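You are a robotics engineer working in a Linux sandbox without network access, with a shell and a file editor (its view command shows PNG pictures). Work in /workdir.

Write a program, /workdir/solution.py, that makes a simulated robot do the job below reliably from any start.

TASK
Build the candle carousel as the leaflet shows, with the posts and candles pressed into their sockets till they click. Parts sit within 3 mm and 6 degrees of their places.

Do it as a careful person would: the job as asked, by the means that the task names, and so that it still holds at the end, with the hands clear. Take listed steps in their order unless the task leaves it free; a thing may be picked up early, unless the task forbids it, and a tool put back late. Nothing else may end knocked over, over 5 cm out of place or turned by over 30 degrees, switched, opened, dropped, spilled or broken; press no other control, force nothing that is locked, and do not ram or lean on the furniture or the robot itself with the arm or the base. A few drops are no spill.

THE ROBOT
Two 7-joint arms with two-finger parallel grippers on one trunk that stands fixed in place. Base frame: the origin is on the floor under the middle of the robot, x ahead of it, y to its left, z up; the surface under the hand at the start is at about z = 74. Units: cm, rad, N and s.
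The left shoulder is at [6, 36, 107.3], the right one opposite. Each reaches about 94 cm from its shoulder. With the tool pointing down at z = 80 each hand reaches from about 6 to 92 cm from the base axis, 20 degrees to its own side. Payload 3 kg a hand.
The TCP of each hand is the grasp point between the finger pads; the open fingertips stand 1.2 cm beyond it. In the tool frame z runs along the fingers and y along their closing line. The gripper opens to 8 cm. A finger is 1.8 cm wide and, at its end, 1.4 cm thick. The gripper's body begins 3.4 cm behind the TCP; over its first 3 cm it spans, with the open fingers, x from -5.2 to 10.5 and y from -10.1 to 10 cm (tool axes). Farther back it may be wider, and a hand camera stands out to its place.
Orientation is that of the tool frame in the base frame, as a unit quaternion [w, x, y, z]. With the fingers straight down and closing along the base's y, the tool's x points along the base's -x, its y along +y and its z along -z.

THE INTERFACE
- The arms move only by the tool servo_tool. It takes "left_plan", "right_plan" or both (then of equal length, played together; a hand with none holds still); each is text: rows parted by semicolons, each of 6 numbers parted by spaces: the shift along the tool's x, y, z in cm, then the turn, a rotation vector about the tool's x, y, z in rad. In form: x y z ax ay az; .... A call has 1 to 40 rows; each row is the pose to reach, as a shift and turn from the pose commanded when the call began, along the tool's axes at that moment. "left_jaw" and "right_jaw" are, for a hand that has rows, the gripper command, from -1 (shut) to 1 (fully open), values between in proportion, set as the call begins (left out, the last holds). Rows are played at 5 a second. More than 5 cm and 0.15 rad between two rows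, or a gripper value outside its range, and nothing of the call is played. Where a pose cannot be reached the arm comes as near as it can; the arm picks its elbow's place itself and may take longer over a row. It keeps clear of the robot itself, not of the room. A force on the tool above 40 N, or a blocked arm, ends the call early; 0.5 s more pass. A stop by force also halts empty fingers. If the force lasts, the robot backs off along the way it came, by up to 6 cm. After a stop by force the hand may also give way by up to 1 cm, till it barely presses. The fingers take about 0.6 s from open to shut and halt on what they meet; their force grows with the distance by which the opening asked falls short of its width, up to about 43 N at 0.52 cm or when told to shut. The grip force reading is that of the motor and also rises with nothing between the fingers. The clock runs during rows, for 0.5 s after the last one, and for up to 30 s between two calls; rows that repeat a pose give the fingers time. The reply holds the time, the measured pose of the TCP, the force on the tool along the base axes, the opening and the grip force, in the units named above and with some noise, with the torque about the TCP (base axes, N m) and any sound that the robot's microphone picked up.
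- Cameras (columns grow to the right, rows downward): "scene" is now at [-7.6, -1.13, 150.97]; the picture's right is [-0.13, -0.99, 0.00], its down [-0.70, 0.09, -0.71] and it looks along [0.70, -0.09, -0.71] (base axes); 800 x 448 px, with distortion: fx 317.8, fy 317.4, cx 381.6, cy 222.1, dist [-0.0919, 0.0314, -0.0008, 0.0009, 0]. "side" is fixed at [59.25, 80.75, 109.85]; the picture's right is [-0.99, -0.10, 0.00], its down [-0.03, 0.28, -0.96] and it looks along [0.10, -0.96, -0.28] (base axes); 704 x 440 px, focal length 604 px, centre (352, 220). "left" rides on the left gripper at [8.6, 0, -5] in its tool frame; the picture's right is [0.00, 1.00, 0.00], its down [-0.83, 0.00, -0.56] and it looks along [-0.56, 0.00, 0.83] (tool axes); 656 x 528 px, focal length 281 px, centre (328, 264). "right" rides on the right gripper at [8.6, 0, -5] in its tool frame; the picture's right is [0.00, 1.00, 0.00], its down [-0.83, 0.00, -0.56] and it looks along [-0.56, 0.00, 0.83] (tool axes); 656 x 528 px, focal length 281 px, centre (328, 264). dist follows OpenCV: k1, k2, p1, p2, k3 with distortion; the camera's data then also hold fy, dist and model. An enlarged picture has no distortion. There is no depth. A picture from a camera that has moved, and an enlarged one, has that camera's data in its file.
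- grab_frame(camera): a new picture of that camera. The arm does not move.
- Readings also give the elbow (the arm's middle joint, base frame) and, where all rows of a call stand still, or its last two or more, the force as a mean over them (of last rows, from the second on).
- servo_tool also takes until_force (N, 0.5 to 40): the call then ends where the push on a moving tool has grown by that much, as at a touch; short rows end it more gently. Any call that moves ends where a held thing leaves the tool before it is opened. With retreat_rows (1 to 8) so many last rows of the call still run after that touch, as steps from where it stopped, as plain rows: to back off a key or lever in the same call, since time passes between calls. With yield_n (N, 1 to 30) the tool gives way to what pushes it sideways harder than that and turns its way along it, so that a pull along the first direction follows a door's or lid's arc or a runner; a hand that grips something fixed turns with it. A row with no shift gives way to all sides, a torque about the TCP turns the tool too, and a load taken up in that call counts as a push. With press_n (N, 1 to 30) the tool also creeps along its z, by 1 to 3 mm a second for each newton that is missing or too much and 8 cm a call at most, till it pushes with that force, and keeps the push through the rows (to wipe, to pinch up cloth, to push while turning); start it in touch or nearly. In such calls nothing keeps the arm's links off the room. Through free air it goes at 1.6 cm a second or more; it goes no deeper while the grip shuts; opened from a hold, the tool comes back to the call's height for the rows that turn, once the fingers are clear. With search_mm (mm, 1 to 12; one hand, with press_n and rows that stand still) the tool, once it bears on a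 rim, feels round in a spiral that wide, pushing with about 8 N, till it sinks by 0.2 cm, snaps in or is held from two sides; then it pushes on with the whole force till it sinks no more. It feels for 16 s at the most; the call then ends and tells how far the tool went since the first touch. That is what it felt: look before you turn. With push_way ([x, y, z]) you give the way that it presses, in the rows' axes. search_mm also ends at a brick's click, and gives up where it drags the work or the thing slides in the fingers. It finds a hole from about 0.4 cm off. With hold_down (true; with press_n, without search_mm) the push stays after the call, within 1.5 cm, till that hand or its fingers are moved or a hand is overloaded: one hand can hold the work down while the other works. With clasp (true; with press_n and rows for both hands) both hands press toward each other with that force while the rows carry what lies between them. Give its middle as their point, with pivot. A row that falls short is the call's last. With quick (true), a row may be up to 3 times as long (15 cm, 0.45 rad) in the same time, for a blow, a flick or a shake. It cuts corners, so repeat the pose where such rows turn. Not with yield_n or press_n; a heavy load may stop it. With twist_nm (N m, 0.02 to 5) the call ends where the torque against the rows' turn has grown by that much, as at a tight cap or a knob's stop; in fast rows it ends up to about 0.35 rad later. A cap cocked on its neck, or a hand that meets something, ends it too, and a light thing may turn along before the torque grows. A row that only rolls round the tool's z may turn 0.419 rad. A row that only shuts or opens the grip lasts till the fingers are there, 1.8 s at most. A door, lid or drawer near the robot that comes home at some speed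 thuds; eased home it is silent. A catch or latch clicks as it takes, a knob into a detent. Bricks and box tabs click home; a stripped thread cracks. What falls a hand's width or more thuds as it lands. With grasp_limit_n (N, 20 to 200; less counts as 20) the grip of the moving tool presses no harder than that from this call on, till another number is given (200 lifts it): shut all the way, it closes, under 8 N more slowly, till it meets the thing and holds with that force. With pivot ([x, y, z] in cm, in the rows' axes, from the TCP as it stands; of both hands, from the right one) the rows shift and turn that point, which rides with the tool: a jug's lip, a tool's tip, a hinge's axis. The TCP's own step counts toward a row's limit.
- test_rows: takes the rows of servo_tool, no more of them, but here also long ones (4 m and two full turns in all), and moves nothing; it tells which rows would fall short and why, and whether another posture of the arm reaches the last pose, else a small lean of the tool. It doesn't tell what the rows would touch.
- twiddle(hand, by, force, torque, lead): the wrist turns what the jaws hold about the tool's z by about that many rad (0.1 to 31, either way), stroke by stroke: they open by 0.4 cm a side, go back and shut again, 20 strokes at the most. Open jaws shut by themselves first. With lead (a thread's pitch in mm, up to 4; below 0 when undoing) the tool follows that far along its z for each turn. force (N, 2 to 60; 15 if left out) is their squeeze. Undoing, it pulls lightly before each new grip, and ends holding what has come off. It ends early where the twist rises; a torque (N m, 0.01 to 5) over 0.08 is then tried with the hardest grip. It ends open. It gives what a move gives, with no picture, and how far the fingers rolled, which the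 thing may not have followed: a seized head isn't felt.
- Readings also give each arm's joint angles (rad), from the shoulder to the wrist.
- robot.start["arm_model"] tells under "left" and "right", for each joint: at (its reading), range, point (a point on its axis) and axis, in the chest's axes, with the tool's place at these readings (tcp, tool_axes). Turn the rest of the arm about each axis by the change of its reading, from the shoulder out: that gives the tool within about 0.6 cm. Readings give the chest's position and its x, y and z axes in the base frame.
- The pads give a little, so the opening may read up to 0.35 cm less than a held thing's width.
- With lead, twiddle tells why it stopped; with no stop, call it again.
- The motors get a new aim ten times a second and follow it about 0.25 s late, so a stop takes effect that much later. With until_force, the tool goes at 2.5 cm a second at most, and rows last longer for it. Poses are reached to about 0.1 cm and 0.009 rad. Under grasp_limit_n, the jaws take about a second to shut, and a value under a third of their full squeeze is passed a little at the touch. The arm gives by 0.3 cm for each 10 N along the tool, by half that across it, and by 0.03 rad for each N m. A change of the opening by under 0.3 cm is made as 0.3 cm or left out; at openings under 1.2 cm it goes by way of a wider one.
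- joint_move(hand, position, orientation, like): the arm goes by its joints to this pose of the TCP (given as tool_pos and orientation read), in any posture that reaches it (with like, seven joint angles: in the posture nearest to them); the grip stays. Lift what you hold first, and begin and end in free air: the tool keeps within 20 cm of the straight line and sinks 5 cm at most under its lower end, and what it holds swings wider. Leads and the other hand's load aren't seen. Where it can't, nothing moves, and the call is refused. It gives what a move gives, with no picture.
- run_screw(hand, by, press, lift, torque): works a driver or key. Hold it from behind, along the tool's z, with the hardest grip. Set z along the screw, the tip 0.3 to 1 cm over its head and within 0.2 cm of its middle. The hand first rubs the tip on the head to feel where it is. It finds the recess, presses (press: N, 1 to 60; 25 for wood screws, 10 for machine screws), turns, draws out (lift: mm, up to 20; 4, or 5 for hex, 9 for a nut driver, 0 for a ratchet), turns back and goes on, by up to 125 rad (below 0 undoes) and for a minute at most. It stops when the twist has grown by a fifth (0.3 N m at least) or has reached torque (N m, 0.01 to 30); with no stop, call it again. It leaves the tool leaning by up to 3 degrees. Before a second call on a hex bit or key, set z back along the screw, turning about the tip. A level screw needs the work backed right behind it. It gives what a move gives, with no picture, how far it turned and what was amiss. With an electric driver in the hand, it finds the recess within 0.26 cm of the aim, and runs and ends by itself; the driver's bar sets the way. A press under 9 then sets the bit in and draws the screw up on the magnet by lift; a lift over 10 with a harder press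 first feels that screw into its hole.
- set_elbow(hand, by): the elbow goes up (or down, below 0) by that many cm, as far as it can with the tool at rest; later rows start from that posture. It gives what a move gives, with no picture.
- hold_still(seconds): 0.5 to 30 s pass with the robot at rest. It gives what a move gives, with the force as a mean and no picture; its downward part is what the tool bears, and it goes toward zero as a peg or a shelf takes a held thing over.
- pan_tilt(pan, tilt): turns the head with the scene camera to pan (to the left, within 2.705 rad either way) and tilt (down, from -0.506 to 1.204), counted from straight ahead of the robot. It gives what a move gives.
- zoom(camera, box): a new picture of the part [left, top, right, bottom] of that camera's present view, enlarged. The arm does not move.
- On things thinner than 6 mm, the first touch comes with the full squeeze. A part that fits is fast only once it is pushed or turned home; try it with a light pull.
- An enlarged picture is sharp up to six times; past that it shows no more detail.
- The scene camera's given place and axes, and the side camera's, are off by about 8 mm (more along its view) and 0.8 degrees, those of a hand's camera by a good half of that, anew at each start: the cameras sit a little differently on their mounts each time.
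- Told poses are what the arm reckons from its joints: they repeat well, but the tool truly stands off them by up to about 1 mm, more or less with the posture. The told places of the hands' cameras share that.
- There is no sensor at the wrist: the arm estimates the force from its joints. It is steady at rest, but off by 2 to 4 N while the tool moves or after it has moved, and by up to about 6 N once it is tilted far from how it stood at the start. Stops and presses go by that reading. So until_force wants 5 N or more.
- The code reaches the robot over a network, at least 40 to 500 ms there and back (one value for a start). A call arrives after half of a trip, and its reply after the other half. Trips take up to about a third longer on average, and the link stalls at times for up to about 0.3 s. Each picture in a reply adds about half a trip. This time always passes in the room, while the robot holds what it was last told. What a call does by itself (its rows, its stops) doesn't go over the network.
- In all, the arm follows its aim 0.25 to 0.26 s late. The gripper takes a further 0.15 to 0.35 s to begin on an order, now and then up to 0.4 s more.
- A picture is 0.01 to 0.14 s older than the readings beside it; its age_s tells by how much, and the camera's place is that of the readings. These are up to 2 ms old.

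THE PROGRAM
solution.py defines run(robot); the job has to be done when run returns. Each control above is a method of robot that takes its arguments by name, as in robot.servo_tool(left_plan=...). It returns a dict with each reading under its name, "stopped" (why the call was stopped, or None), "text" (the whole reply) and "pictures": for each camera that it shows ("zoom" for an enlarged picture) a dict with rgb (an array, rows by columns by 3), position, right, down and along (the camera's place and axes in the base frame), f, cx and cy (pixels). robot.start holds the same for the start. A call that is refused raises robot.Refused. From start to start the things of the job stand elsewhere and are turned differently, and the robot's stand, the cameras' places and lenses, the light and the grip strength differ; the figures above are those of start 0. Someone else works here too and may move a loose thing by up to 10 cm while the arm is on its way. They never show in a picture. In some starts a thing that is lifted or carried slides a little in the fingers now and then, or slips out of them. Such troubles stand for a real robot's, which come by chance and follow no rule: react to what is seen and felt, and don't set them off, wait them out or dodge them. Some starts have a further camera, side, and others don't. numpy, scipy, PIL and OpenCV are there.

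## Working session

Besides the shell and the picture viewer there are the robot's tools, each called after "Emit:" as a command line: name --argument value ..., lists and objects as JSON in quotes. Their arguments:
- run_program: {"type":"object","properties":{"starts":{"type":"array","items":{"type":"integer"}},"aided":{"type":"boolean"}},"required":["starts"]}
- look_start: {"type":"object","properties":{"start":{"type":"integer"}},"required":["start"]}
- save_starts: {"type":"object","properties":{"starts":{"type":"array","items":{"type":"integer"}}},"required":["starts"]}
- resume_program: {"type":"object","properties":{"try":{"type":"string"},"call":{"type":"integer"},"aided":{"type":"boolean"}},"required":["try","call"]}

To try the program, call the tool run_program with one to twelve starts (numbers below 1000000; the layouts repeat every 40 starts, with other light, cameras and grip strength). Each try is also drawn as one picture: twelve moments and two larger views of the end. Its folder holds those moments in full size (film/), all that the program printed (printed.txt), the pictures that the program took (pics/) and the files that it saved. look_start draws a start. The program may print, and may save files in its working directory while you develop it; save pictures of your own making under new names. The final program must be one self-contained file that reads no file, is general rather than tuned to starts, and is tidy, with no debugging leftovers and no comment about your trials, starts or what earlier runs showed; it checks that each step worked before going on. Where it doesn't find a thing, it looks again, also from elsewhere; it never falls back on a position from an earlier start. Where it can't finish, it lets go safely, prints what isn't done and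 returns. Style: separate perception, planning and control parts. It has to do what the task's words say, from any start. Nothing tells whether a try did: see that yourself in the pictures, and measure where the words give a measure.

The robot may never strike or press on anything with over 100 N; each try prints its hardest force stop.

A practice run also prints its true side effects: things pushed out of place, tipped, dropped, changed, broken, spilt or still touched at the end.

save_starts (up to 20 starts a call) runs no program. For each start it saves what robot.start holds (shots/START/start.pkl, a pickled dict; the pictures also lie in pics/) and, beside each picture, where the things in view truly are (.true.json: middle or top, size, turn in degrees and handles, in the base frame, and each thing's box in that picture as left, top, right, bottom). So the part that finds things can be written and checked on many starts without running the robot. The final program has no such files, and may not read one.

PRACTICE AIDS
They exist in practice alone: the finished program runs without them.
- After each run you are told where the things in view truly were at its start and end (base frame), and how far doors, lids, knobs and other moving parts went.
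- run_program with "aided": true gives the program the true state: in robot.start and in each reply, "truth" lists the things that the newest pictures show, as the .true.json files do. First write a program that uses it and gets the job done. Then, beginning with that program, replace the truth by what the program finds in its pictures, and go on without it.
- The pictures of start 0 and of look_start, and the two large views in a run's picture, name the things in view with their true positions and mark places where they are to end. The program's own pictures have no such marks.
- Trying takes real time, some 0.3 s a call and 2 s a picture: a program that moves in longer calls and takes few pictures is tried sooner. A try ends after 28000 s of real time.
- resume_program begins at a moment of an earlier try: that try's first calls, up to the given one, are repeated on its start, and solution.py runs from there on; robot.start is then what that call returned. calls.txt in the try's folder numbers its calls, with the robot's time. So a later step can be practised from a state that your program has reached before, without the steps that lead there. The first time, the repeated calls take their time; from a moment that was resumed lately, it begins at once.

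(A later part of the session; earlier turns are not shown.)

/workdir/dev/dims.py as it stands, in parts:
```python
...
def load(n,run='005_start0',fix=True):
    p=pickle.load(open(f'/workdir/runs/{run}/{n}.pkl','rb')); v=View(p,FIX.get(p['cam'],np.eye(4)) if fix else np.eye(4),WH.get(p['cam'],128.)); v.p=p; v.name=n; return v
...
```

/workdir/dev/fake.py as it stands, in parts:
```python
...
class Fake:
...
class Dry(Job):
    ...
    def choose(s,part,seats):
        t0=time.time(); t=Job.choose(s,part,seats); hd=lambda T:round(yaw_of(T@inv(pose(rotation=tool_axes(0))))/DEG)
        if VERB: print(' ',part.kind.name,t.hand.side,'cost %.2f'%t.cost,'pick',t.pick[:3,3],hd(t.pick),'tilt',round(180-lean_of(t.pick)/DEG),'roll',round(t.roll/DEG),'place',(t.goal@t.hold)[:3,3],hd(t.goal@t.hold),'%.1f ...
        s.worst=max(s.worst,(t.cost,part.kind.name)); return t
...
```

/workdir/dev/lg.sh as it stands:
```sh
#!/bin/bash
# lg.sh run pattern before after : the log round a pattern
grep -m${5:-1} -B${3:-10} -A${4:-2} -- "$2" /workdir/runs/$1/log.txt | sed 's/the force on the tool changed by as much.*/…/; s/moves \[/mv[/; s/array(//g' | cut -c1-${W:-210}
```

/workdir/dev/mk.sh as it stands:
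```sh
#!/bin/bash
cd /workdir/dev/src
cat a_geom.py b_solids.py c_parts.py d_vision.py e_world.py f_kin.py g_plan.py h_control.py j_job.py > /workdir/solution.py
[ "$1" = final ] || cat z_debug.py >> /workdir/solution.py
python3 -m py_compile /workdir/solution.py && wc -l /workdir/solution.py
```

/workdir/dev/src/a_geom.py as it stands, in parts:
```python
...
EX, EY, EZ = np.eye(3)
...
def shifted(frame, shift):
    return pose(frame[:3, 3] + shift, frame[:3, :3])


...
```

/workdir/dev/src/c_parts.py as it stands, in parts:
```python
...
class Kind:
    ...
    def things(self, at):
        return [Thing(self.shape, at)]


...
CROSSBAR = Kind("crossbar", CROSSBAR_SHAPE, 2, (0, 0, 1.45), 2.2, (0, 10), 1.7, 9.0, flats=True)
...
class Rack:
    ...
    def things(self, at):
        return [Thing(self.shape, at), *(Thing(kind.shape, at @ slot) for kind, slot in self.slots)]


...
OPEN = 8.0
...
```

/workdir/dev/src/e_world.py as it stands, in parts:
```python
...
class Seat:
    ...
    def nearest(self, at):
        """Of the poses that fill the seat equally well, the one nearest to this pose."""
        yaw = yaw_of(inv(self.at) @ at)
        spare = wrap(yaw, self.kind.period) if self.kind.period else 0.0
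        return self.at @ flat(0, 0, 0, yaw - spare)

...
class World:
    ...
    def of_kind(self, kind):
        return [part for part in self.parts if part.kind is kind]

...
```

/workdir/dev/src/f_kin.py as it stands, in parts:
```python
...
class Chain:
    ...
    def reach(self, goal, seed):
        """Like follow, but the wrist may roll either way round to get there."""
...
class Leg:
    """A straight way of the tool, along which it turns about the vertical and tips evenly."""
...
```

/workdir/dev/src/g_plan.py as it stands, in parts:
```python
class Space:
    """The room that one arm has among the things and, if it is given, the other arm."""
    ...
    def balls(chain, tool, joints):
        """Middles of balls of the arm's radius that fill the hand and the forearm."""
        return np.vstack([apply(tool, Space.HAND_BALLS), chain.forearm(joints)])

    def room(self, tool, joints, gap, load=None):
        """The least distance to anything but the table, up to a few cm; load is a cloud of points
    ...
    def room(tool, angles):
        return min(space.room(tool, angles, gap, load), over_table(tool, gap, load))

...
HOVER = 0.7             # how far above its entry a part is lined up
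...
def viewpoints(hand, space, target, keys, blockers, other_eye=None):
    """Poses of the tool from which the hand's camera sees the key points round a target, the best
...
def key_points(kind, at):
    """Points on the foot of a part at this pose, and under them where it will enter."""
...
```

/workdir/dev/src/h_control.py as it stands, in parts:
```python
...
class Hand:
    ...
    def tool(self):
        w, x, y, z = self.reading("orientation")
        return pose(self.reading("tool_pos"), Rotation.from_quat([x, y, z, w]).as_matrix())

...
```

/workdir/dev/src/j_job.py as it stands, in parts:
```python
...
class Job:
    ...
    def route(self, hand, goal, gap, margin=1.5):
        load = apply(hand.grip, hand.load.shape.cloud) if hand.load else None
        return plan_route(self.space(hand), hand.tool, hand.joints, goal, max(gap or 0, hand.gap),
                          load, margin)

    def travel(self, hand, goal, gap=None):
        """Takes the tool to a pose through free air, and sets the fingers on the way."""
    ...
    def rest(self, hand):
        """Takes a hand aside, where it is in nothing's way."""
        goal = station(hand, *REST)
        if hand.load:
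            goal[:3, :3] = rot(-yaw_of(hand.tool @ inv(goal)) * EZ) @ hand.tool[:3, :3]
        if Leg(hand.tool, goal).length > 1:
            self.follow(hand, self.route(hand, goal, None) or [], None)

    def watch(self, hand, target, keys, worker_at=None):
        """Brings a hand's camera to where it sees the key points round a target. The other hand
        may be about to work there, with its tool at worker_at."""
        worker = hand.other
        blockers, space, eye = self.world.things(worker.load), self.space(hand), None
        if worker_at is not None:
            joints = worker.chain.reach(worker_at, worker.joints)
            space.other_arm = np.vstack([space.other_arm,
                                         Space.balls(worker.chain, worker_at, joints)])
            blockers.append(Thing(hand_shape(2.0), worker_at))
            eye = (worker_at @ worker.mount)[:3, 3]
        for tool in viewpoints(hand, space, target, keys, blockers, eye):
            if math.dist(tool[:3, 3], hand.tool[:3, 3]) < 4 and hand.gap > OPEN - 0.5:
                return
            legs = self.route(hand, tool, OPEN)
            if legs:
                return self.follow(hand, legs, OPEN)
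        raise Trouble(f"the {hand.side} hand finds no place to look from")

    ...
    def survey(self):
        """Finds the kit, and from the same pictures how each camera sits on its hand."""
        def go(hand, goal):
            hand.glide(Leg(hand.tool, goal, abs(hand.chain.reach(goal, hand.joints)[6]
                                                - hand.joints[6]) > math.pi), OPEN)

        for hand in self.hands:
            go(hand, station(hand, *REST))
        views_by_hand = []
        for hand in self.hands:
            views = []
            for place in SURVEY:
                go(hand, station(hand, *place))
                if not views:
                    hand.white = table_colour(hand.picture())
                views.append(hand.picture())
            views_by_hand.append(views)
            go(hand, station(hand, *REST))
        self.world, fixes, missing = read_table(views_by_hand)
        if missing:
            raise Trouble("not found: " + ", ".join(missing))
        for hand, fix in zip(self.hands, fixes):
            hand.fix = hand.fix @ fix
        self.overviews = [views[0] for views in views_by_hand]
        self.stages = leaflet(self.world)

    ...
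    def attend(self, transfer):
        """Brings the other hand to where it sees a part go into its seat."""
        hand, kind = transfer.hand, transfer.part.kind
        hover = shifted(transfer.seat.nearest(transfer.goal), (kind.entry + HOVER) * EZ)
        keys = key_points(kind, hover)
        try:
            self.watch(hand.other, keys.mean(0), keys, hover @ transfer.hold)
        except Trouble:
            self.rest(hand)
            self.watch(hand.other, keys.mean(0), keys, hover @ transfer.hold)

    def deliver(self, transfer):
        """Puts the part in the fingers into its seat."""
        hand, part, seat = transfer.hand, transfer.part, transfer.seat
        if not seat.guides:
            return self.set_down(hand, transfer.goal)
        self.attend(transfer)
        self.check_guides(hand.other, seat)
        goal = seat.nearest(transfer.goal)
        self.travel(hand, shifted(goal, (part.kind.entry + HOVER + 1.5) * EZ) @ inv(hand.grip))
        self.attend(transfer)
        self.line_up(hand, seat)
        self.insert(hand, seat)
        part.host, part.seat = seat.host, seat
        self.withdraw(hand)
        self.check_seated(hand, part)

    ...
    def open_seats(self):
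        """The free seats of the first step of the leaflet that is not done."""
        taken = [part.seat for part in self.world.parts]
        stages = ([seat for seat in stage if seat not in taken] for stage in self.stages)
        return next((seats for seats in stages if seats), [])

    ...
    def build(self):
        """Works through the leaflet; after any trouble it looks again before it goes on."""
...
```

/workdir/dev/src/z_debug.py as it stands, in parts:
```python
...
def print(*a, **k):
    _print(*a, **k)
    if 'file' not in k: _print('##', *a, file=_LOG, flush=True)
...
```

```bash
cd /workdir/dev; cat > t2.py <<'E'
import sys; sys.argv=['x','0','0']
src=open('/workdir/dev/fake.py').read().split("if __name__")[0]; exec(src)
VERB=False
r=Fake(0); j=Dry(r); j.n=0; j.worst=(0,'')
try: j.build()
except RuntimeError: pass
L,R=j.hands
print(L.tool[:3,3],R.tool[:3,3],R.joints,L.joints)
t=j.choose(j.world.of_kind(CROSSBAR)[0],j.open_seats())
hover = shifted(t.seat.nearest(t.goal), (CROSSBAR.entry + HOVER) * EZ); keys=key_points(CROSSBAR,hover); wa=hover@t.hold
space=j.space(R); joints=L.chain.reach(wa,L.joints); space.other_arm=np.vstack([space.other_arm,Space.balls(L.chain,wa,joints)])
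vp=viewpoints(R,space,keys.mean(0),keys,j.world.things(),(wa@L.mount)[:3,3])
for v in vp: print(v[:3,3],R.chain.reach(v,R.joints),j.route(R,v,OPEN))
print(j.space(R).room(R.tool,R.joints,OPEN))
E
timeout 500 python3 t2.py 2>&1 | tail -20
```

```text
the right hand finds no place to look from
[ 64.91 -10.85  86.88] [ 80.38 -15.05 100.66] [ 0.07  0.88  0.38  0.94 -0.29  1.36 -2.5 ] [ 0.74  0.83 -0.04  1.37 -0.21  0.86  1.28]
1.788804459062984
```

```bash
cd /workdir/dev; python3 - <<'E'
p='src/j_job.py'; s=open(p).read()
s=s.replace('''        except Trouble:
            self.rest(hand)
            self.watch(hand.other, keys.mean(0), keys, hover @ transfer.hold)
''','''        except Trouble:
            self.rest_both()
            self.watch(hand.other, keys.mean(0), keys, hover @ transfer.hold)
''')
s=s.replace('''    def watch(self, hand, target''','''    def rest_both(self):
        """Takes both hands aside; either of them may have to wait for the other."""
        for hand in 2 * self.hands:
            self.rest(hand)

    def watch(self, hand, target''')
s=s.replace('''        goal = seat.nearest(transfer.goal)
        self.travel(hand, shifted(goal, (part.kind.entry + HOVER + 1.5) * EZ) @ inv(hand.grip))
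        self.attend(transfer)
''','''        goal, lookout = seat.nearest(transfer.goal), hand.other.tool
        self.travel(hand, shifted(goal, (part.kind.entry + HOVER + 1.5) * EZ) @ inv(hand.grip))
        if Leg(lookout, hand.other.tool).length > 1:
            self.attend(transfer)
''')
s=s.replace('''                for hand in self.hands:
                    self.rest(hand)
                return
''','''                return self.rest_both()
''')
open(p,'w').write(s)
E
(timeout 500 python3 fake.py 0 2>&1 | tail -32) & (timeout 500 python3 fake.py 1 2 3 2>&1 | tail) ; wait; ./mk.sh
```

```text
      watch [ 68.83 -26.2   90.84] 120 23 [0.   0.58] 0.5s
  candle left cost 0.51 pick [81.25 32.   79.7 ] 0 tilt 12 roll 0 place [73.28  1.11 80.88] -140 1.2s
      watch [ 79.53 -22.37  90.84] 105 23 [0.01 0.49] 0.4s
      watch [ 79.53 -22.37  90.84] 105 23 [0.01 0.49] 0.1s
  candle left cost 1.00 pick [86.75 32.   79.7 ] -30 tilt 12 roll 0 place [ 64.91 -10.85  80.88] 25 1.2s
      watch [ 77.03 -31.93  90.84] 120 23 [0.58 0.5 ] 0.2s
      watch [ 77.03 -31.93  90.84] 120 23 [0.19 0.5 ] 0.1s
  crossbar left cost 0.16 pick [60.   40.   75.35] -90 tilt 0 roll 0 place [65.   -2.   90.93] -35 0.1s
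      watch [ 58.09 -25.21 104.6 ] 75 23 [-0.32  0.27] 0.3s
      watch [ 58.09 -25.21 104.6 ] 75 23 [-0.07  0.27] 0.2s
  spindle left cost 0.03 pick [89.  12.4 93.3] -30 tilt 28 roll 0 place [65.  -2.  96.3] -35 0.8s
      watch [ 58.09 -25.21 104.6 ] 75 23 [-0.    0.27] 0.1s
      watch [ 64.96 -20.75 102.13] 90 23 [0.02 0.3 ] 0.1s
  vane right cost 3.26 pick [ 64.   -35.63  78.75] -90 tilt 4 roll 0 place [68.85 -0.2  96.05] 25 0.6s
      watch [ 60.73  22.36 108.32] -75 23 [0.1 0.3] 0.3s
      watch [ 60.73  22.36 108.32] -75 23 [ 0.1  -0.18] 0.3s
  vane right cost 3.65 pick [ 68.4  -31.37  78.75] 90 tilt 4 roll 0 place [65.37  2.23 96.05] 85 0.4s
      watch [ 65.28  24.51 108.32] -90 23 [0.07 0.12] 0.3s
      watch [ 65.28  21.06 113.48] -90 10 [0.09 0.1 ] 0.2s
  vane right cost 3.51 pick [ 72.8  -35.63  78.75] -90 tilt 4 roll 0 place [61.52  0.44 96.05] 145 0.6s
      watch [ 69.56  22.83 108.32] -105 23 [0.1  0.29] 0.3s
      watch [ 69.56  22.83 108.32] -105 23 [ 0.1 -0.2] 0.3s
  vane right cost 3.78 pick [ 77.2  -31.37  78.75] 90 tilt 4 roll 0 place [68.48 -4.44 96.05] -35 0.4s
      watch [ 73.05  20.18 108.32] -105 23 [ 0.15 -0.03] 0.2s
      watch [ 73.05  20.18 108.32] -105 23 [0.15 0.17] 0.2s
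  vane right cost 3.47 pick [ 81.6  -35.63  78.75] -90 tilt 4 roll 0 place [61.15 -3.8  96.05] -155 0.4s
      watch [ 56.68  20.66 108.32] -75 23 [ 0.15 -0.  ] 0.2s
      watch [ 56.68  20.66 108.32] -75 23 [ 0.15 -0.19] 0.1s
  vane right cost 7.01 pick [ 86.   -31.37  78.75] -90 tilt 5 roll -4 place [64.63 -6.23 96.05] 85 0.3s
      watch [ 75.17  13.91 113.48] -120 10 [0.2  0.68] 0.3s
      watch [ 72.72   9.65 110.03] -120 10 [ 0.21 -0.22] 0.2s
0 calls 254 rows 1965 minslack 0.21 swivel 0.72 worst (np.float64(7.014197594028265), 'vane') site [65. -2.] 38s
1 calls 252 rows 1908 minslack 0.09 swivel 0.91 worst (np.float64(6.516948532089964), 'vane') site [65. -2.] 37s
2 calls 255 rows 1988 minslack 0.16 swivel 0.82 worst (np.float64(6.725793393482013), 'vane') site [65. -2.] 43s
3 calls 256 rows 1973 minslack 0.20 swivel 0.78 worst (np.float64(6.734591968611782), 'vane') site [65. -6.] 42s
2004 /workdir/solution.py
```

Emit:
run_program --starts '[0,1]' --aided true

```text
start 0: the program ran to its end; ended at 1069 s after 486 calls; force stops 0; side effects: none; picture: runs/013_start0/film.png
truly, at the start (base frame, cm): carousel base middle [76.7, -5.1, 75.8], turned -97.0 degrees; carousel turntable middle [64.8, 21.4, 75.5], turned -77.0 degrees; wooden fir tree middle [76.9, 24.6, 77.1], turned 103.0 degrees; wooden fir tree middle [78.5, 19.4, 77.1], turned 95.0 degrees; carousel crossbar middle [58.4, -1.9, 74.6], turned -90.0 degrees; fan spindle middle [89.1, 12.4, 84.3], turned -90.0 degrees; fan vane middle [64.0, -38.1, 77.7], turned -90.0 degrees; fan vane middle [68.4, -28.8, 77.7], turned 90.0 degrees; fan vane middle [72.8, -38.1, 77.7], turned -90.0 degrees; fan vane middle [77.2, -28.8, 77.7], turned 90.0 degrees; fan vane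 middle [81.6, -38.1, 77.7], turned -90.0 degrees; fan vane middle [86.0, -28.8, 77.7], turned 90.0 degrees; carousel post middle [89.0, 24.7, 82.4], turned 90.0 degrees; carousel post middle [89.0, 19.3, 82.4], turned 90.0 degrees; small taper candle middle [70.2, 32.0, 78.3], turned 90.0 degrees; small taper candle middle [75.7, 32.0, 78.3], turned 90.0 degrees
truly, at the end (base frame, cm): carousel base middle [65.8, -1.2, 75.8], turned -43.0 degrees; carousel turntable middle [65.8, -1.2, 78.0], turned -41.0 degrees; wooden fir tree middle [63.3, -4.0, 80.3], turned -70.0 degrees; wooden fir tree middle [68.2, 1.6, 80.3], turned 8.0 degrees; carousel crossbar middle [65.8, -1.2, 90.1], turned -43.0 degrees; fan spindle middle [65.9, -1.2, 87.4], turned -103.0 degrees; fan vane middle [67.5, 5.5, 94.9], turned 77.0 degrees; fan vane middle [71.0, -5.8, 94.9], turned -43.0 degrees; fan vane middle [72.5, 0.8, 94.8], turned 17.0 degrees; fan vane middle [61.0, 3.4, 95.0], turned 137.0 degrees; fan vane middle [59.5, -3.2, 95.1], turned -163.0 degrees; fan vane middle [64.5, -7.8, 95.0], turned -103.0 degrees; carousel post middle [71.4, -6.4, 83.6], turned 77.0 degrees; carousel post middle [60.2, 3.9, 83.6], turned 78.0 degrees; small taper candle middle [67.0, 7.5, 79.5], turned 17.0 degrees; small taper candle middle [57.1, -3.2, 79.5], turned 92.0 degrees
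turntable 0.88 [0.03 0.02 0.   0.  ] 
tree 0.81 [0.03 0.04 0.   0.  ] 
tree 0.82 [ 0.03  0.04  0.   -0.  ] 
post 0.88 [ 0.03  0.04  0.   -0.  ] True
post 0.89 [ 0.05 -0.    0.01 -0.  ] True
candle 0.9 [0.11 0.07 0.01 0.  ] True
candle 0.82 [0.03 0.05 0.01 0.  ] True
candle 0.86 [0.02 0.04 0.   0.  ] True
candle 0.87 [ 0.03  0.05  0.   -0.  ] True
crossbar 0.93 [ 0.04 -0.04  0.    0.  ] 
spindle 0.92 [0.1  0.09 0.01 0.  ] 
vane 0.86 [0.02 0.02 0.06 0.  ] 
vane 0.65 [0.18 0.01 0.15 0.01] 
the vane does not sit right
vane 0.82 [ 0.02  0.    0.06 -0.01] 
vane 0.87 [0.02 0.05 0.06 0.  ] 
vane 0.73 [0.04 0.04 0.06 0.  ] 
vane 0.79 [0.03 0.04 0.06 0.  ] 
vane 0.83 [0.02 0.03 0.06 0.01] 
calls 486 real 499 cpu 82

start 1: the program ran to its end; ended at 851 s after 467 calls; force stops 0; side effects: none; picture: runs/013_start1/film.png
truly, at the start (base frame, cm): carousel base middle [76.5, -7.5, 75.8], turned -83.0 degrees; carousel turntable middle [65.7, 16.7, 75.5], turned -54.0 degrees; wooden fir tree middle [80.3, 24.6, 77.1], turned 118.0 degrees; wooden fir tree middle [77.3, 14.0, 77.1], turned 58.0 degrees; carousel crossbar middle [60.0, -10.7, 74.6], turned -98.0 degrees; fan spindle middle [89.1, 12.4, 84.3], turned -90.0 degrees; fan vane middle [64.0, -38.1, 77.7], turned -90.0 degrees; fan vane middle [68.4, -28.9, 77.7], turned 90.0 degrees; fan vane middle [72.8, -38.1, 77.7], turned -90.0 degrees; fan vane middle [77.2, -28.9, 77.7], turned 90.0 degrees; fan vane middle [81.6, -38.1, 77.7], turned -90.0 degrees; fan vane middle [86.0, -28.9, 77.7], turned 90.0 degrees; carousel post middle [89.0, 24.7, 82.4], turned 90.0 degrees; carousel post middle [89.0, 19.3, 82.4], turned 90.0 degrees; small taper candle middle [70.2, 32.0, 78.3],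 turned 90.0 degrees; small taper candle middle [75.7, 32.0, 78.3], turned 90.0 degrees
truly, at the end (base frame, cm): carousel base middle [65.0, -2.7, 75.8], turned -30.0 degrees; carousel turntable middle [64.9, -2.8, 78.0], turned -30.0 degrees; wooden fir tree middle [66.8, 0.4, 80.3], turned 40.0 degrees; wooden fir tree middle [63.1, -6.0, 80.3], turned -14.0 degrees; carousel crossbar middle [65.0, -2.7, 90.1], turned -30.0 degrees; fan spindle middle [65.0, -2.7, 87.4], turned -89.0 degrees; fan vane middle [70.9, 1.0, 94.9], turned 31.0 degrees; fan vane middle [64.9, 4.2, 94.8], turned 91.0 degrees; fan vane middle [71.0, -5.9, 95.0], turned -29.0 degrees; fan vane middle [59.1, 0.7, 94.9], turned 151.0 degrees; fan vane middle [59.2, -6.1, 95.0], turned -149.0 degrees; fan vane middle [65.2, -9.4, 95.0], turned -89.0 degrees; carousel post middle [58.4, 1.1, 83.6], turned 90.0 degrees; carousel post middle [71.5, -6.6, 83.6], turned 90.0 degrees; small taper candle middle [64.3, 6.1, 79.5], turned 44.0 degrees; small taper candle middle [56.9, -6.5, 79.5], turned 104.0 degrees
turntable 0.87 [ 0.04  0.02  0.   -0.  ] 
tree 0.85 [0.01 0.05 0.   0.  ] 
tree 0.87 [0.01 0.05 0.   0.  ] 
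post 0.9 [0.02 0.   0.   0.  ] True
post 0.9 [ 0.01 -0.    0.   -0.  ] True
candle 0.89 [0.01 0.07 0.   0.  ] True
candle 0.89 [0.01 0.02 0.   0.  ] True
candle 0.86 [ 0.02  0.05  0.   -0.  ] True
candle 0.87 [0.   0.01 0.   0.  ] True
crossbar 0.87 [ 0.07 -0.02  0.01  0.  ] 
spindle 0.92 [0.07 0.12 0.   0.01] 
vane 0.67 [ 0.04 -0.01  0.05 -0.  ] 
vane 0.89 [ 0.01  0.04  0.06 -0.  ] 
vane 0.91 [ 0.04  0.05  0.06 -0.  ] 
vane 0.78 [0.02 0.   0.06 0.  ] 
vane 0.72 [0.02 0.05 0.06 0.  ] 
vane 0.84 [0.   0.01 0.06 0.01] 
calls 467 real 444 cpu 84
```

View /workdir/runs/013_start0/film.png

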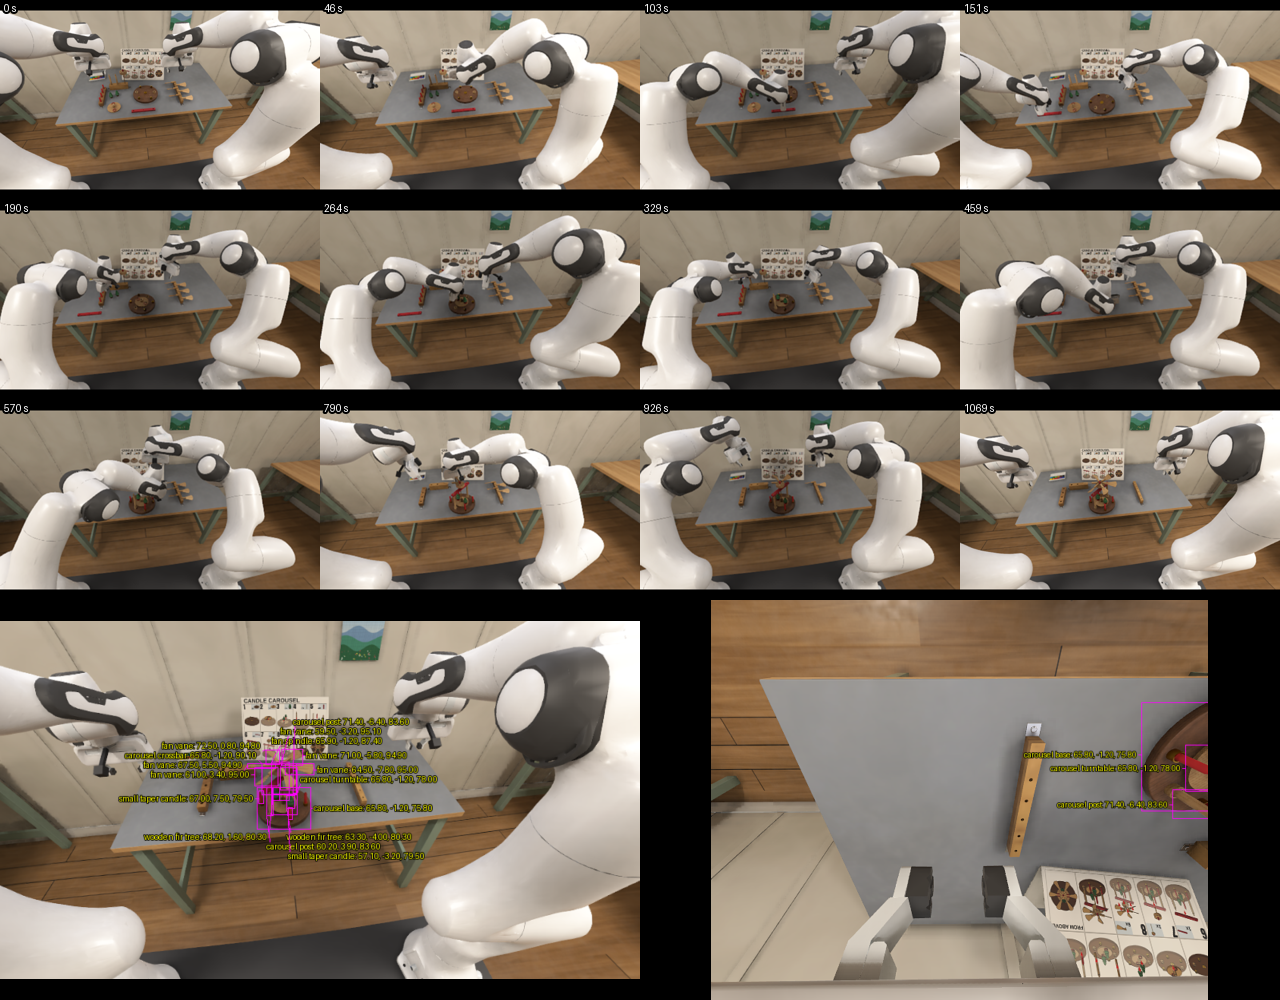

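```bash
cd /workdir; cp solution.py dev/sol_013.py; ls runs/013_start0 | head -5; ls runs/013_start0/film; grep -n "wiggle" runs/013_start*/log.txt | cut -c1-220; grep -A1 "TEXT" runs/013_start0/log.txt | grep TEXT | sed 's/[0-9.]\+/N/g' | sort | uniq -c | sort -rn | cut -c1-260
```

```text
calls.txt
film
film.png
fit_032.jpg
fit_032.pkl
00_0s.png
01_46s.png
02_103s.png
03_151s.png
04_190s.png
05_264s.png
06_329s.png
07_459s.png
08_570s.png
09_790s.png
10_926s.png
11_1069s.png
runs/013_start0/log.txt:310:211 t=454.2 servo left wiggle<lower_to<<genexpr> n=2 {'press_n': 8, 'search_mm': 3, 'push_way': [0.19581778612163486, 0.0016143496159982114, 0.980638969505974]} p=[57.03, -3.23, 81.09] F=[1.2,
runs/013_start1/log.txt:320:214 t=396.4 servo left wiggle<lower_to<<genexpr> n=2 {'press_n': 8, 'search_mm': 3, 'push_way': [0.18678800409184462, 0.0034448439395449327, 0.9823942052850339]} p=[56.74, -6.37, 81.15] F=[-1.
runs/013_start1/log.txt:402:265 t=479.5 servo left wiggle<lower_to<<genexpr> n=2 {'press_n': 8, 'search_mm': 3, 'push_way': [0.19056341247624028, -0.006139087248459496, 0.9816556918966864]} p=[65.45, -11.64, 81.03] F=[-1
     12       TEXT ["stopped in row N (left hand): the force on the tool changed by as much as was asked; the commanded pose now lies on the row's line, as far along as the tool got"] STOP stopped in row N (left hand): the force on the tool changed by as much 
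      6       TEXT ['heard: snap', "stopped in row N (left hand): the force on the tool changed by as much as was asked; the commanded pose now lies on the row's line, as far along as the tool got"] STOP stopped in row N (left hand): the force on the tool chan
      6       TEXT ["stopped in row N (right hand): the force on the tool changed by as much as was asked; the commanded pose now lies on the row's line, as far along as the tool got"] STOP stopped in row N (right hand): the force on the tool changed by as muc
      1       TEXT ['the left tool went since the first touch: [-N, N, -N]', 'stopped in row N (left hand): it sank and bears again, or is held from two sides; the commanded pose is now the measured one'] STOP stopped in row N (left hand): it sank and bears ag
      1       TEXT ['left hand out of reach, approached as far as the arm can: row N'] STOP None
```

```bash
cd /workdir; W=230 dev/lg.sh 013_start0 "does not sit right" 26 1; grep -B2 -A2 "out of reach" runs/013_start0/log.txt | cut -c1-250; python3 - <<'E'
import json,glob
names=set()
for f in glob.glob('/workdir/shots/*/pics/*.true.json'):
    for t in json.load(open(f))['things']: names.add(t['name'])
print(names)
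E
```

```text
351 t=771.6 servo right feel<pick<fetch n=5 {'until_force': 15} p=[68.37, -31.2, 81.16] F=[-1.3, 0.2, -1.7] gap=0.9 q=[-0.2  0.6  0.3  1.9 -0.4  0.7 -1.2]
352 t=None zoom left check_guides<deliver
   FIT check_guides [('base', 0.87, [65.79, -1.23, 75.85], 137.4, 0.1)] mv[[ 0.01,  0.07, -0.01,  0.  ,  0.  , -0.05])]
      TRUE base [65.8, -1.2, 75.8] -43.0 0 [74.0, 77.6]
353 t=774.9 servo right travel<deliver n=7  p=[68.34, -31.16, 99.68] F=[-0.2, 1.7, -0.9] gap=0.9 q=[-0.2  0.3  0.3  1.9 -0.2  1.  -1.4]
354 t=778.8 servo right travel<deliver n=14  p=[70.02, 0.08, 99.59] F=[-0.3, -0.2, 0.3] gap=0.9 q=[ 0.3  0.7  0.2  1.3 -0.2  1.2  0.3]
355 t=780.4 servo right feel<line_up<deliver n=3 {'until_force': 7} p=[70.05, 0.09, 98.13] F=[-1.2, 1.1, 1.3] gap=0.9 q=[ 0.3  0.7  0.2  1.3 -0.2  1.2  0.3]
356 t=None zoom right line_up<deliver
357 t=None zoom left line_up<deliver
   FIT line_up [('vane', 0.94, [72.4, 0.82, 97.24], 17.5, 0.6), ('spindle', 0.9, [65.8, -1.24, 87.51], 77.8, 0.4)] mv[[ 0.08, -0.01, -0.15,  0.05,  0.03, -0.17]), [-0.02, -0.06, -0.  ,  0.  , -0.  ,  0.  ]), [-0.01,  0.  , -0.01, 
      TRUE vane [72.4, 0.9, 97.2] 17.0 1 [95.6, 98.7]
      TRUE spindle [65.8, -1.2, 87.4] -102.0 1 [77.9, 97.0]
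358 t=783.0 servo right feel<line_up<deliver n=1 {'until_force': 7} p=[70.08, 0.08, 98.0] F=[-1.0, 1.0, 1.1] gap=0.9 q=[ 0.3  0.7  0.2  1.3 -0.2  1.2  0.3]
359 t=787.5 servo right feel<lower_to<<genexpr> n=17 {'until_force': 7} p=[70.06, 0.1, 96.11] F=[-1.0, 0.8, 1.0] gap=0.9 q=[ 0.3  0.7  0.3  1.3 -0.2  1.1  0.3]
      TEXT ["stopped in row 17 (right hand): …
360 t=789.7 servo right set_gap<release<withdraw n=4 {'right_jaw': -0.38} p=[70.05, 0.1, 96.11] F=[-0.6, 1.1, 0.3] gap=2.48 q=[ 0.3  0.7  0.3  1.3 -0.2  1.1  0.3]
361 t=791.0 servo right withdraw<deliver n=2  p=[70.02, 0.09, 102.08] F=[-0.4, 0.7, -0.7] gap=2.48 q=[ 0.3  0.7  0.3  1.2 -0.2  1.2  0.3]
362 t=None zoom right check_seated<deliver
363 t=None zoom left check_seated<deliver
   FIT check_seated [('vane', 0.61, [72.48, 0.81, 95.13], 18.6, 8.0), ('spindle', 0.92, [65.84, -1.25, 87.53], 77.8, 0.6)] mv[[ 0.08, -0.15,  0.01, -8.06,  0.76,  0.77]), [ 0.  , -0.02,  0.01, -0.  ,  0.  ,  0.  ]), [-0.  , -0.  ,
      TRUE vane [72.5, 0.9, 94.9] 18.0 4 [93.0, 96.8]
      TRUE spindle [65.9, -1.2, 87.4] -102.0 1 [77.9, 97.0]
   FIT check_seated [('vane', 0.65, [72.48, 0.8, 95.16], 18.7, 8.7), ('spindle', 0.92, [65.83, -1.25, 87.52], 77.9, 0.6)] mv[[ 0.07, -0.18, -0.01, -8.89,  0.45,  1.07]), [-0., -0., -0.,  0., -0.,  0.]), [-0.  ,  0.  , -0.  , -0.  
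      TRUE vane [72.5, 0.9, 94.9] 18.0 4 [93.0, 96.8]
      TRUE spindle [65.9, -1.2, 87.4] -102.0 1 [77.9, 97.0]
## vane 0.65 [0.18 0.01 0.15 0.01] 
## the vane does not sit right
364 t=796.2 servo left travel<take_stock n=13  p=[62.97, 17.99, 108.55] F=[1.6, 0.3, -0.4] gap=7.99 q=[ 0.1  0.1  0.2  1.8 -0.   1.2  0.1]
141 t=313.3 servo left withdraw<deliver n=2  p=[59.87, 4.19, 94.41] F=[1.4, 0.0, 0.7] gap=2.88 q=[-0.2  0.4  0.7  2.2 -0.   0.3 -0.6]
142 t=314.8 set_e left raise_elbow<withdraw<deliver n=1 {'hand': 'left', 'by': 15} p=[59.87, 4.14, 94.39] F=[0.6, -0.7, 0.0] gap=2.88 q=[ 0.   0.3  0.5  2.2  0.2  0.3 -0.7]
      TEXT ['left hand out of reach, approached as far as the arm can: row 1'] STOP None
143 t=None zoom left check_seated<deliver
144 t=None zoom right check_seated<deliver
{'fan vane', 'carousel turntable', 'carousel crossbar', 'carousel post', 'wooden fir tree', 'small taper candle', 'fan spindle', 'carousel base'}
```

```bash
cd /workdir; grep -n -A60 "does not sit right" runs/013_start0/log.txt | grep -v TRUE | sed 's/the force on the tool changed by as much.*/…/; s/moves \[.*//' | cut -c1-170 | head -48; python3 - <<'E'
import cv2,numpy as np
a=cv2.imread('/workdir/runs/013_start0/fit_363.jpg'); b=cv2.imread('/workdir/runs/013_start0/film.png')[700:780,1000:1080]
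b=cv2.resize(b,(528,528),interpolation=cv2.INTER_CUBIC)
cv2.imwrite('/workdir/view/a.png',np.hstack([a,b]))
E
```

```text
549:## the vane does not sit right
550-364 t=796.2 servo left travel<take_stock n=13  p=[62.97, 17.99, 108.55] F=[1.6, 0.3, -0.4] gap=7.99 q=[ 0.1  0.1  0.2  1.8 -0.   1.2  0.1]
551-365 t=797.5 servo left travel<take_stock n=1 {'left_jaw': 1.0} p=[62.99, 18.06, 105.99] F=[2.0, 0.8, 0.1] gap=7.99 q=[ 0.1  0.2  0.2  1.9 -0.   1.1  0.1]
552-366 t=800.6 servo left rest<travel<take_stock n=10  p=[60.01, 46.06, 106.0] F=[1.9, -0.1, 0.7] gap=7.99 q=[-0.2  0.   0.   2.1 -0.   1.1 -0.2]
553-367 t=801.7 servo left rest<travel<take_stock n=1  p=[59.97, 46.03, 104.08] F=[1.5, 2.1, 1.2] gap=7.99 q=[-0.2  0.   0.   2.1 -0.   1.  -0.2]
554-368 t=804.2 servo right travel<take_stock n=7 {'right_jaw': 1.0} p=[62.98, -18.06, 105.96] F=[0.2, 0.7, -0.9] gap=7.99 q=[ 0.1  0.2  0.2  1.9 -0.   1.1  0.1]
555-369 t=None grab_ left take_stock
556-370 t=None grab_ right take_stock
557-   FIT take_stock [('base', 0.84, [65.74, -1.24, 75.84], 137.1, 0.1)] 
559-371 t=812.2 servo right watch<attend<fetch n=21 {'right_jaw': 1.0} p=[77.56, -20.18, 113.33] F=[-1.8, 2.2, 0.2] gap=7.99 q=[-0.   0.8  0.4  0.8 -0.1  1.7 -1.8]
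560-372 t=818.9 servo right rest<travel<take_hold n=23  p=[60.07, -46.01, 103.96] F=[0.0, 1.5, -0.6] gap=7.99 q=[-0.3  0.   0.1  2.1 -0.   1.  -0.2]
561-373 t=823.2 servo left travel<take_hold<pick n=16 {'left_jaw': -0.38} p=[69.98, 0.09, 102.35] F=[0.5, 0.1, 0.5] gap=2.48 q=[ 0.3  0.6  0.2  1.4 -0.   1.1  0.8]
562-374 t=None zoom left refresh<take_hold<pick
563-   FIT refresh [('vane', 0.88, [72.47, 0.89, 94.95], 17.6, 4.9)] 
565-375 t=825.1 servo left take_hold<pick<fetch n=2  p=[70.09, 0.18, 101.23] F=[2.7, -0.8, 0.2] gap=2.48 q=[ 0.4  0.7  0.2  1.2 -0.1  1.3  0.8]
566-376 t=828.4 servo left feel<take_hold<pick n=11 {'until_force': 8} p=[70.06, 0.12, 96.22] F=[2.8, 0.1, 1.7] gap=2.48 q=[ 0.4  0.7  0.2  1.3 -0.1  1.2  0.8]
567-377 t=830.9 servo left set_gap<grasp<take_hold n=4 {'left_jaw': -1.0} p=[70.07, 0.13, 96.2] F=[2.6, 0.0, 1.6] gap=0.9 q=[ 0.4  0.7  0.2  1.3 -0.1  1.2  0.8]
568-378 t=833.8 servo left feel<pick<fetch n=10 {'until_force': 15} p=[70.38, 0.32, 100.77] F=[2.5, -1.0, -0.8] gap=0.9 q=[ 0.4  0.7  0.2  1.2 -0.1  1.3  0.8]
569-379 t=838.7 servo right watch<attend<deliver n=18 {'right_jaw': 1.0} p=[67.51, -26.31, 108.36] F=[-1.4, 1.3, 0.0] gap=7.99 q=[-0.2  0.2  0.2  1.8  0.4  1.1 -1.7]
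570-380 t=None zoom right check_guides<deliver
571-   FIT check_guides [('base', 0.9, [65.81, -1.22, 75.83], 137.4, 0.1)] 
573-381 t=842.9 servo left travel<deliver n=12  p=[69.11, -4.0, 100.75] F=[0.9, -0.6, -0.6] gap=0.9 q=[ 0.3  0.7  0.3  1.2 -0.2  1.3 -0.1]
574-382 t=844.1 servo left travel<deliver n=1  p=[69.1, -4.04, 99.58] F=[1.5, -0.9, 1.3] gap=0.9 q=[ 0.3  0.8  0.3  1.2 -0.2  1.3 -0.1]
575-383 t=845.7 servo left feel<line_up<deliver n=3 {'until_force': 7} p=[69.14, -4.07, 98.16] F=[1.8, 0.1, 0.3] gap=0.9 q=[ 0.3  0.8  0.3  1.2 -0.2  1.2 -0.1]
576-384 t=None zoom left line_up<deliver
577-385 t=None zoom right line_up<deliver
578-   FIT line_up [('vane', 0.88, [71.06, -5.84, 97.11], -42.0, 0.7), ('spindle', 0.9, [65.85, -1.19, 87.53], 77.6, 0.8)] 
581-386 t=848.3 servo left feel<line_up<deliver n=1 {'until_force': 7} p=[69.14, -3.93, 98.19] F=[1.6, -0.7, 0.7] gap=0.9 q=[ 0.3  0.8  0.3  1.2 -0.2  1.2 -0.1]
582-387 t=852.8 servo left feel<lower_to<<genexpr> n=17 {'until_force': 7} p=[69.13, -3.97, 96.32] F=[1.8, -0.4, 1.9] gap=0.9 q=[ 0.3  0.8  0.3  1.2 -0.2  1.2 -0.1]
583-      TEXT ["stopped in row 17 (left hand): …
584-388 t=854.9 servo left set_gap<release<withdraw n=4 {'left_jaw': -0.38} p=[69.13, -3.97, 96.32] F=[1.7, -0.3, 1.2] gap=2.48 q=[ 0.3  0.8  0.3  1.2 -0.2  1.2 -0.1]
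585-389 t=856.2 servo left withdraw<deliver n=2  p=[69.1, -3.99, 102.24] F=[3.1, 1.2, 0.9] gap=2.48 q=[ 0.4  0.7  0.3  1.1 -0.2  1.3 -0.1]
586-390 t=None zoom left check_seated<deliver
587-391 t=None zoom right check_seated<deliver
588-   FIT check_seated [('vane', 0.82, [71.03, -5.74, 94.93], -42.3, 3.9), ('spindle', 0.92, [65.84, -1.17, 87.53], 78.0, 0.9)] 
591-## vane 0.82 [ 0.02  0.    0.06 -0.01] 
592-392 t=861.4 servo left watch<attend<fetch n=10 {'left_jaw': 1.0} p=[61.54, 22.63, 108.6] F=[2.0, 0.1, 0.6] gap=7.96 q=[-0.2 -0.   0.4  2.1  0.5  0.9 -1.4]
593-393 t=868.2 servo right travel<take_hold<pick n=27 {'right_jaw': -0.38} p=[72.22, -34.43, 87.96] F=[-1.4, -0.5, -0.9] gap=2.52 q=[ 0.2  0.6 -0.2  1.8  0.1  0.8  1.1]
594-394 t=870.8 servo right travel<take_hold<pick n=8 {'right_jaw': -0.38} p=[72.91, -35.71, 84.77] F=[-1.6, 2.0, 0.7] gap=2.52 q=[ 0.2  0.7 -0.2  1.7  0.3  0.8  1.4]
595-395 t=None zoom right refresh<take_hold<pick
596-   FIT refresh [('vane', 0.88, [72.74, -38.13, 77.61], -89.9, 4.0)] 
598-396 t=872.6 servo right take_hold<pick<fetch n=1  p=[72.83, -35.69, 83.84] F=[-1.5, 1.3, 0.6] gap=2.52 q=[ 0.2  0.7 -0.2  1.7  0.3  0.8  1.4]
599-397 t=875.7 servo right feel<take_hold<pick n=11 {'until_force': 8} p=[72.79, -35.63, 78.79] F=[-1.6, -0.7, 0.2] gap=2.52 q=[ 0.2  0.8 -0.2  1.7  0.3  0.7  1.4]
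600-398 t=877.9 servo right set_gap<grasp<take_hold n=4 {'right_jaw': -1.0} p=[72.83, -35.64, 78.83] F=[-0.1, -0.6, 0.5] gap=0.9 q=[ 0.2  0.8 -0.2  1.7  0.3  0.7  1.4]
601-399 t=879.8 servo right feel<pick<fetch n=5 {'until_force': 15} p=[72.78, -35.82, 81.11] F=[-1.3, -0.4, -1.3] gap=0.9 q=[ 0.2  0.7 -0.2  1.7  0.3  0.7  1.4]
602-400 t=None zoom left check_guides<deliver
603-   FIT check_guides [('base', 0.83, [65.8, -1.23, 75.84], 137.4, 0.1)] 
605-401 t=884.0 servo right travel<deliver n=7  p=[72.8, -35.84, 101.1] F=[-1.0, 0.7, -0.4] gap=0.9 q=[ 0.2  0.4 -0.3  1.6  0.2  1.1  1.4]
```

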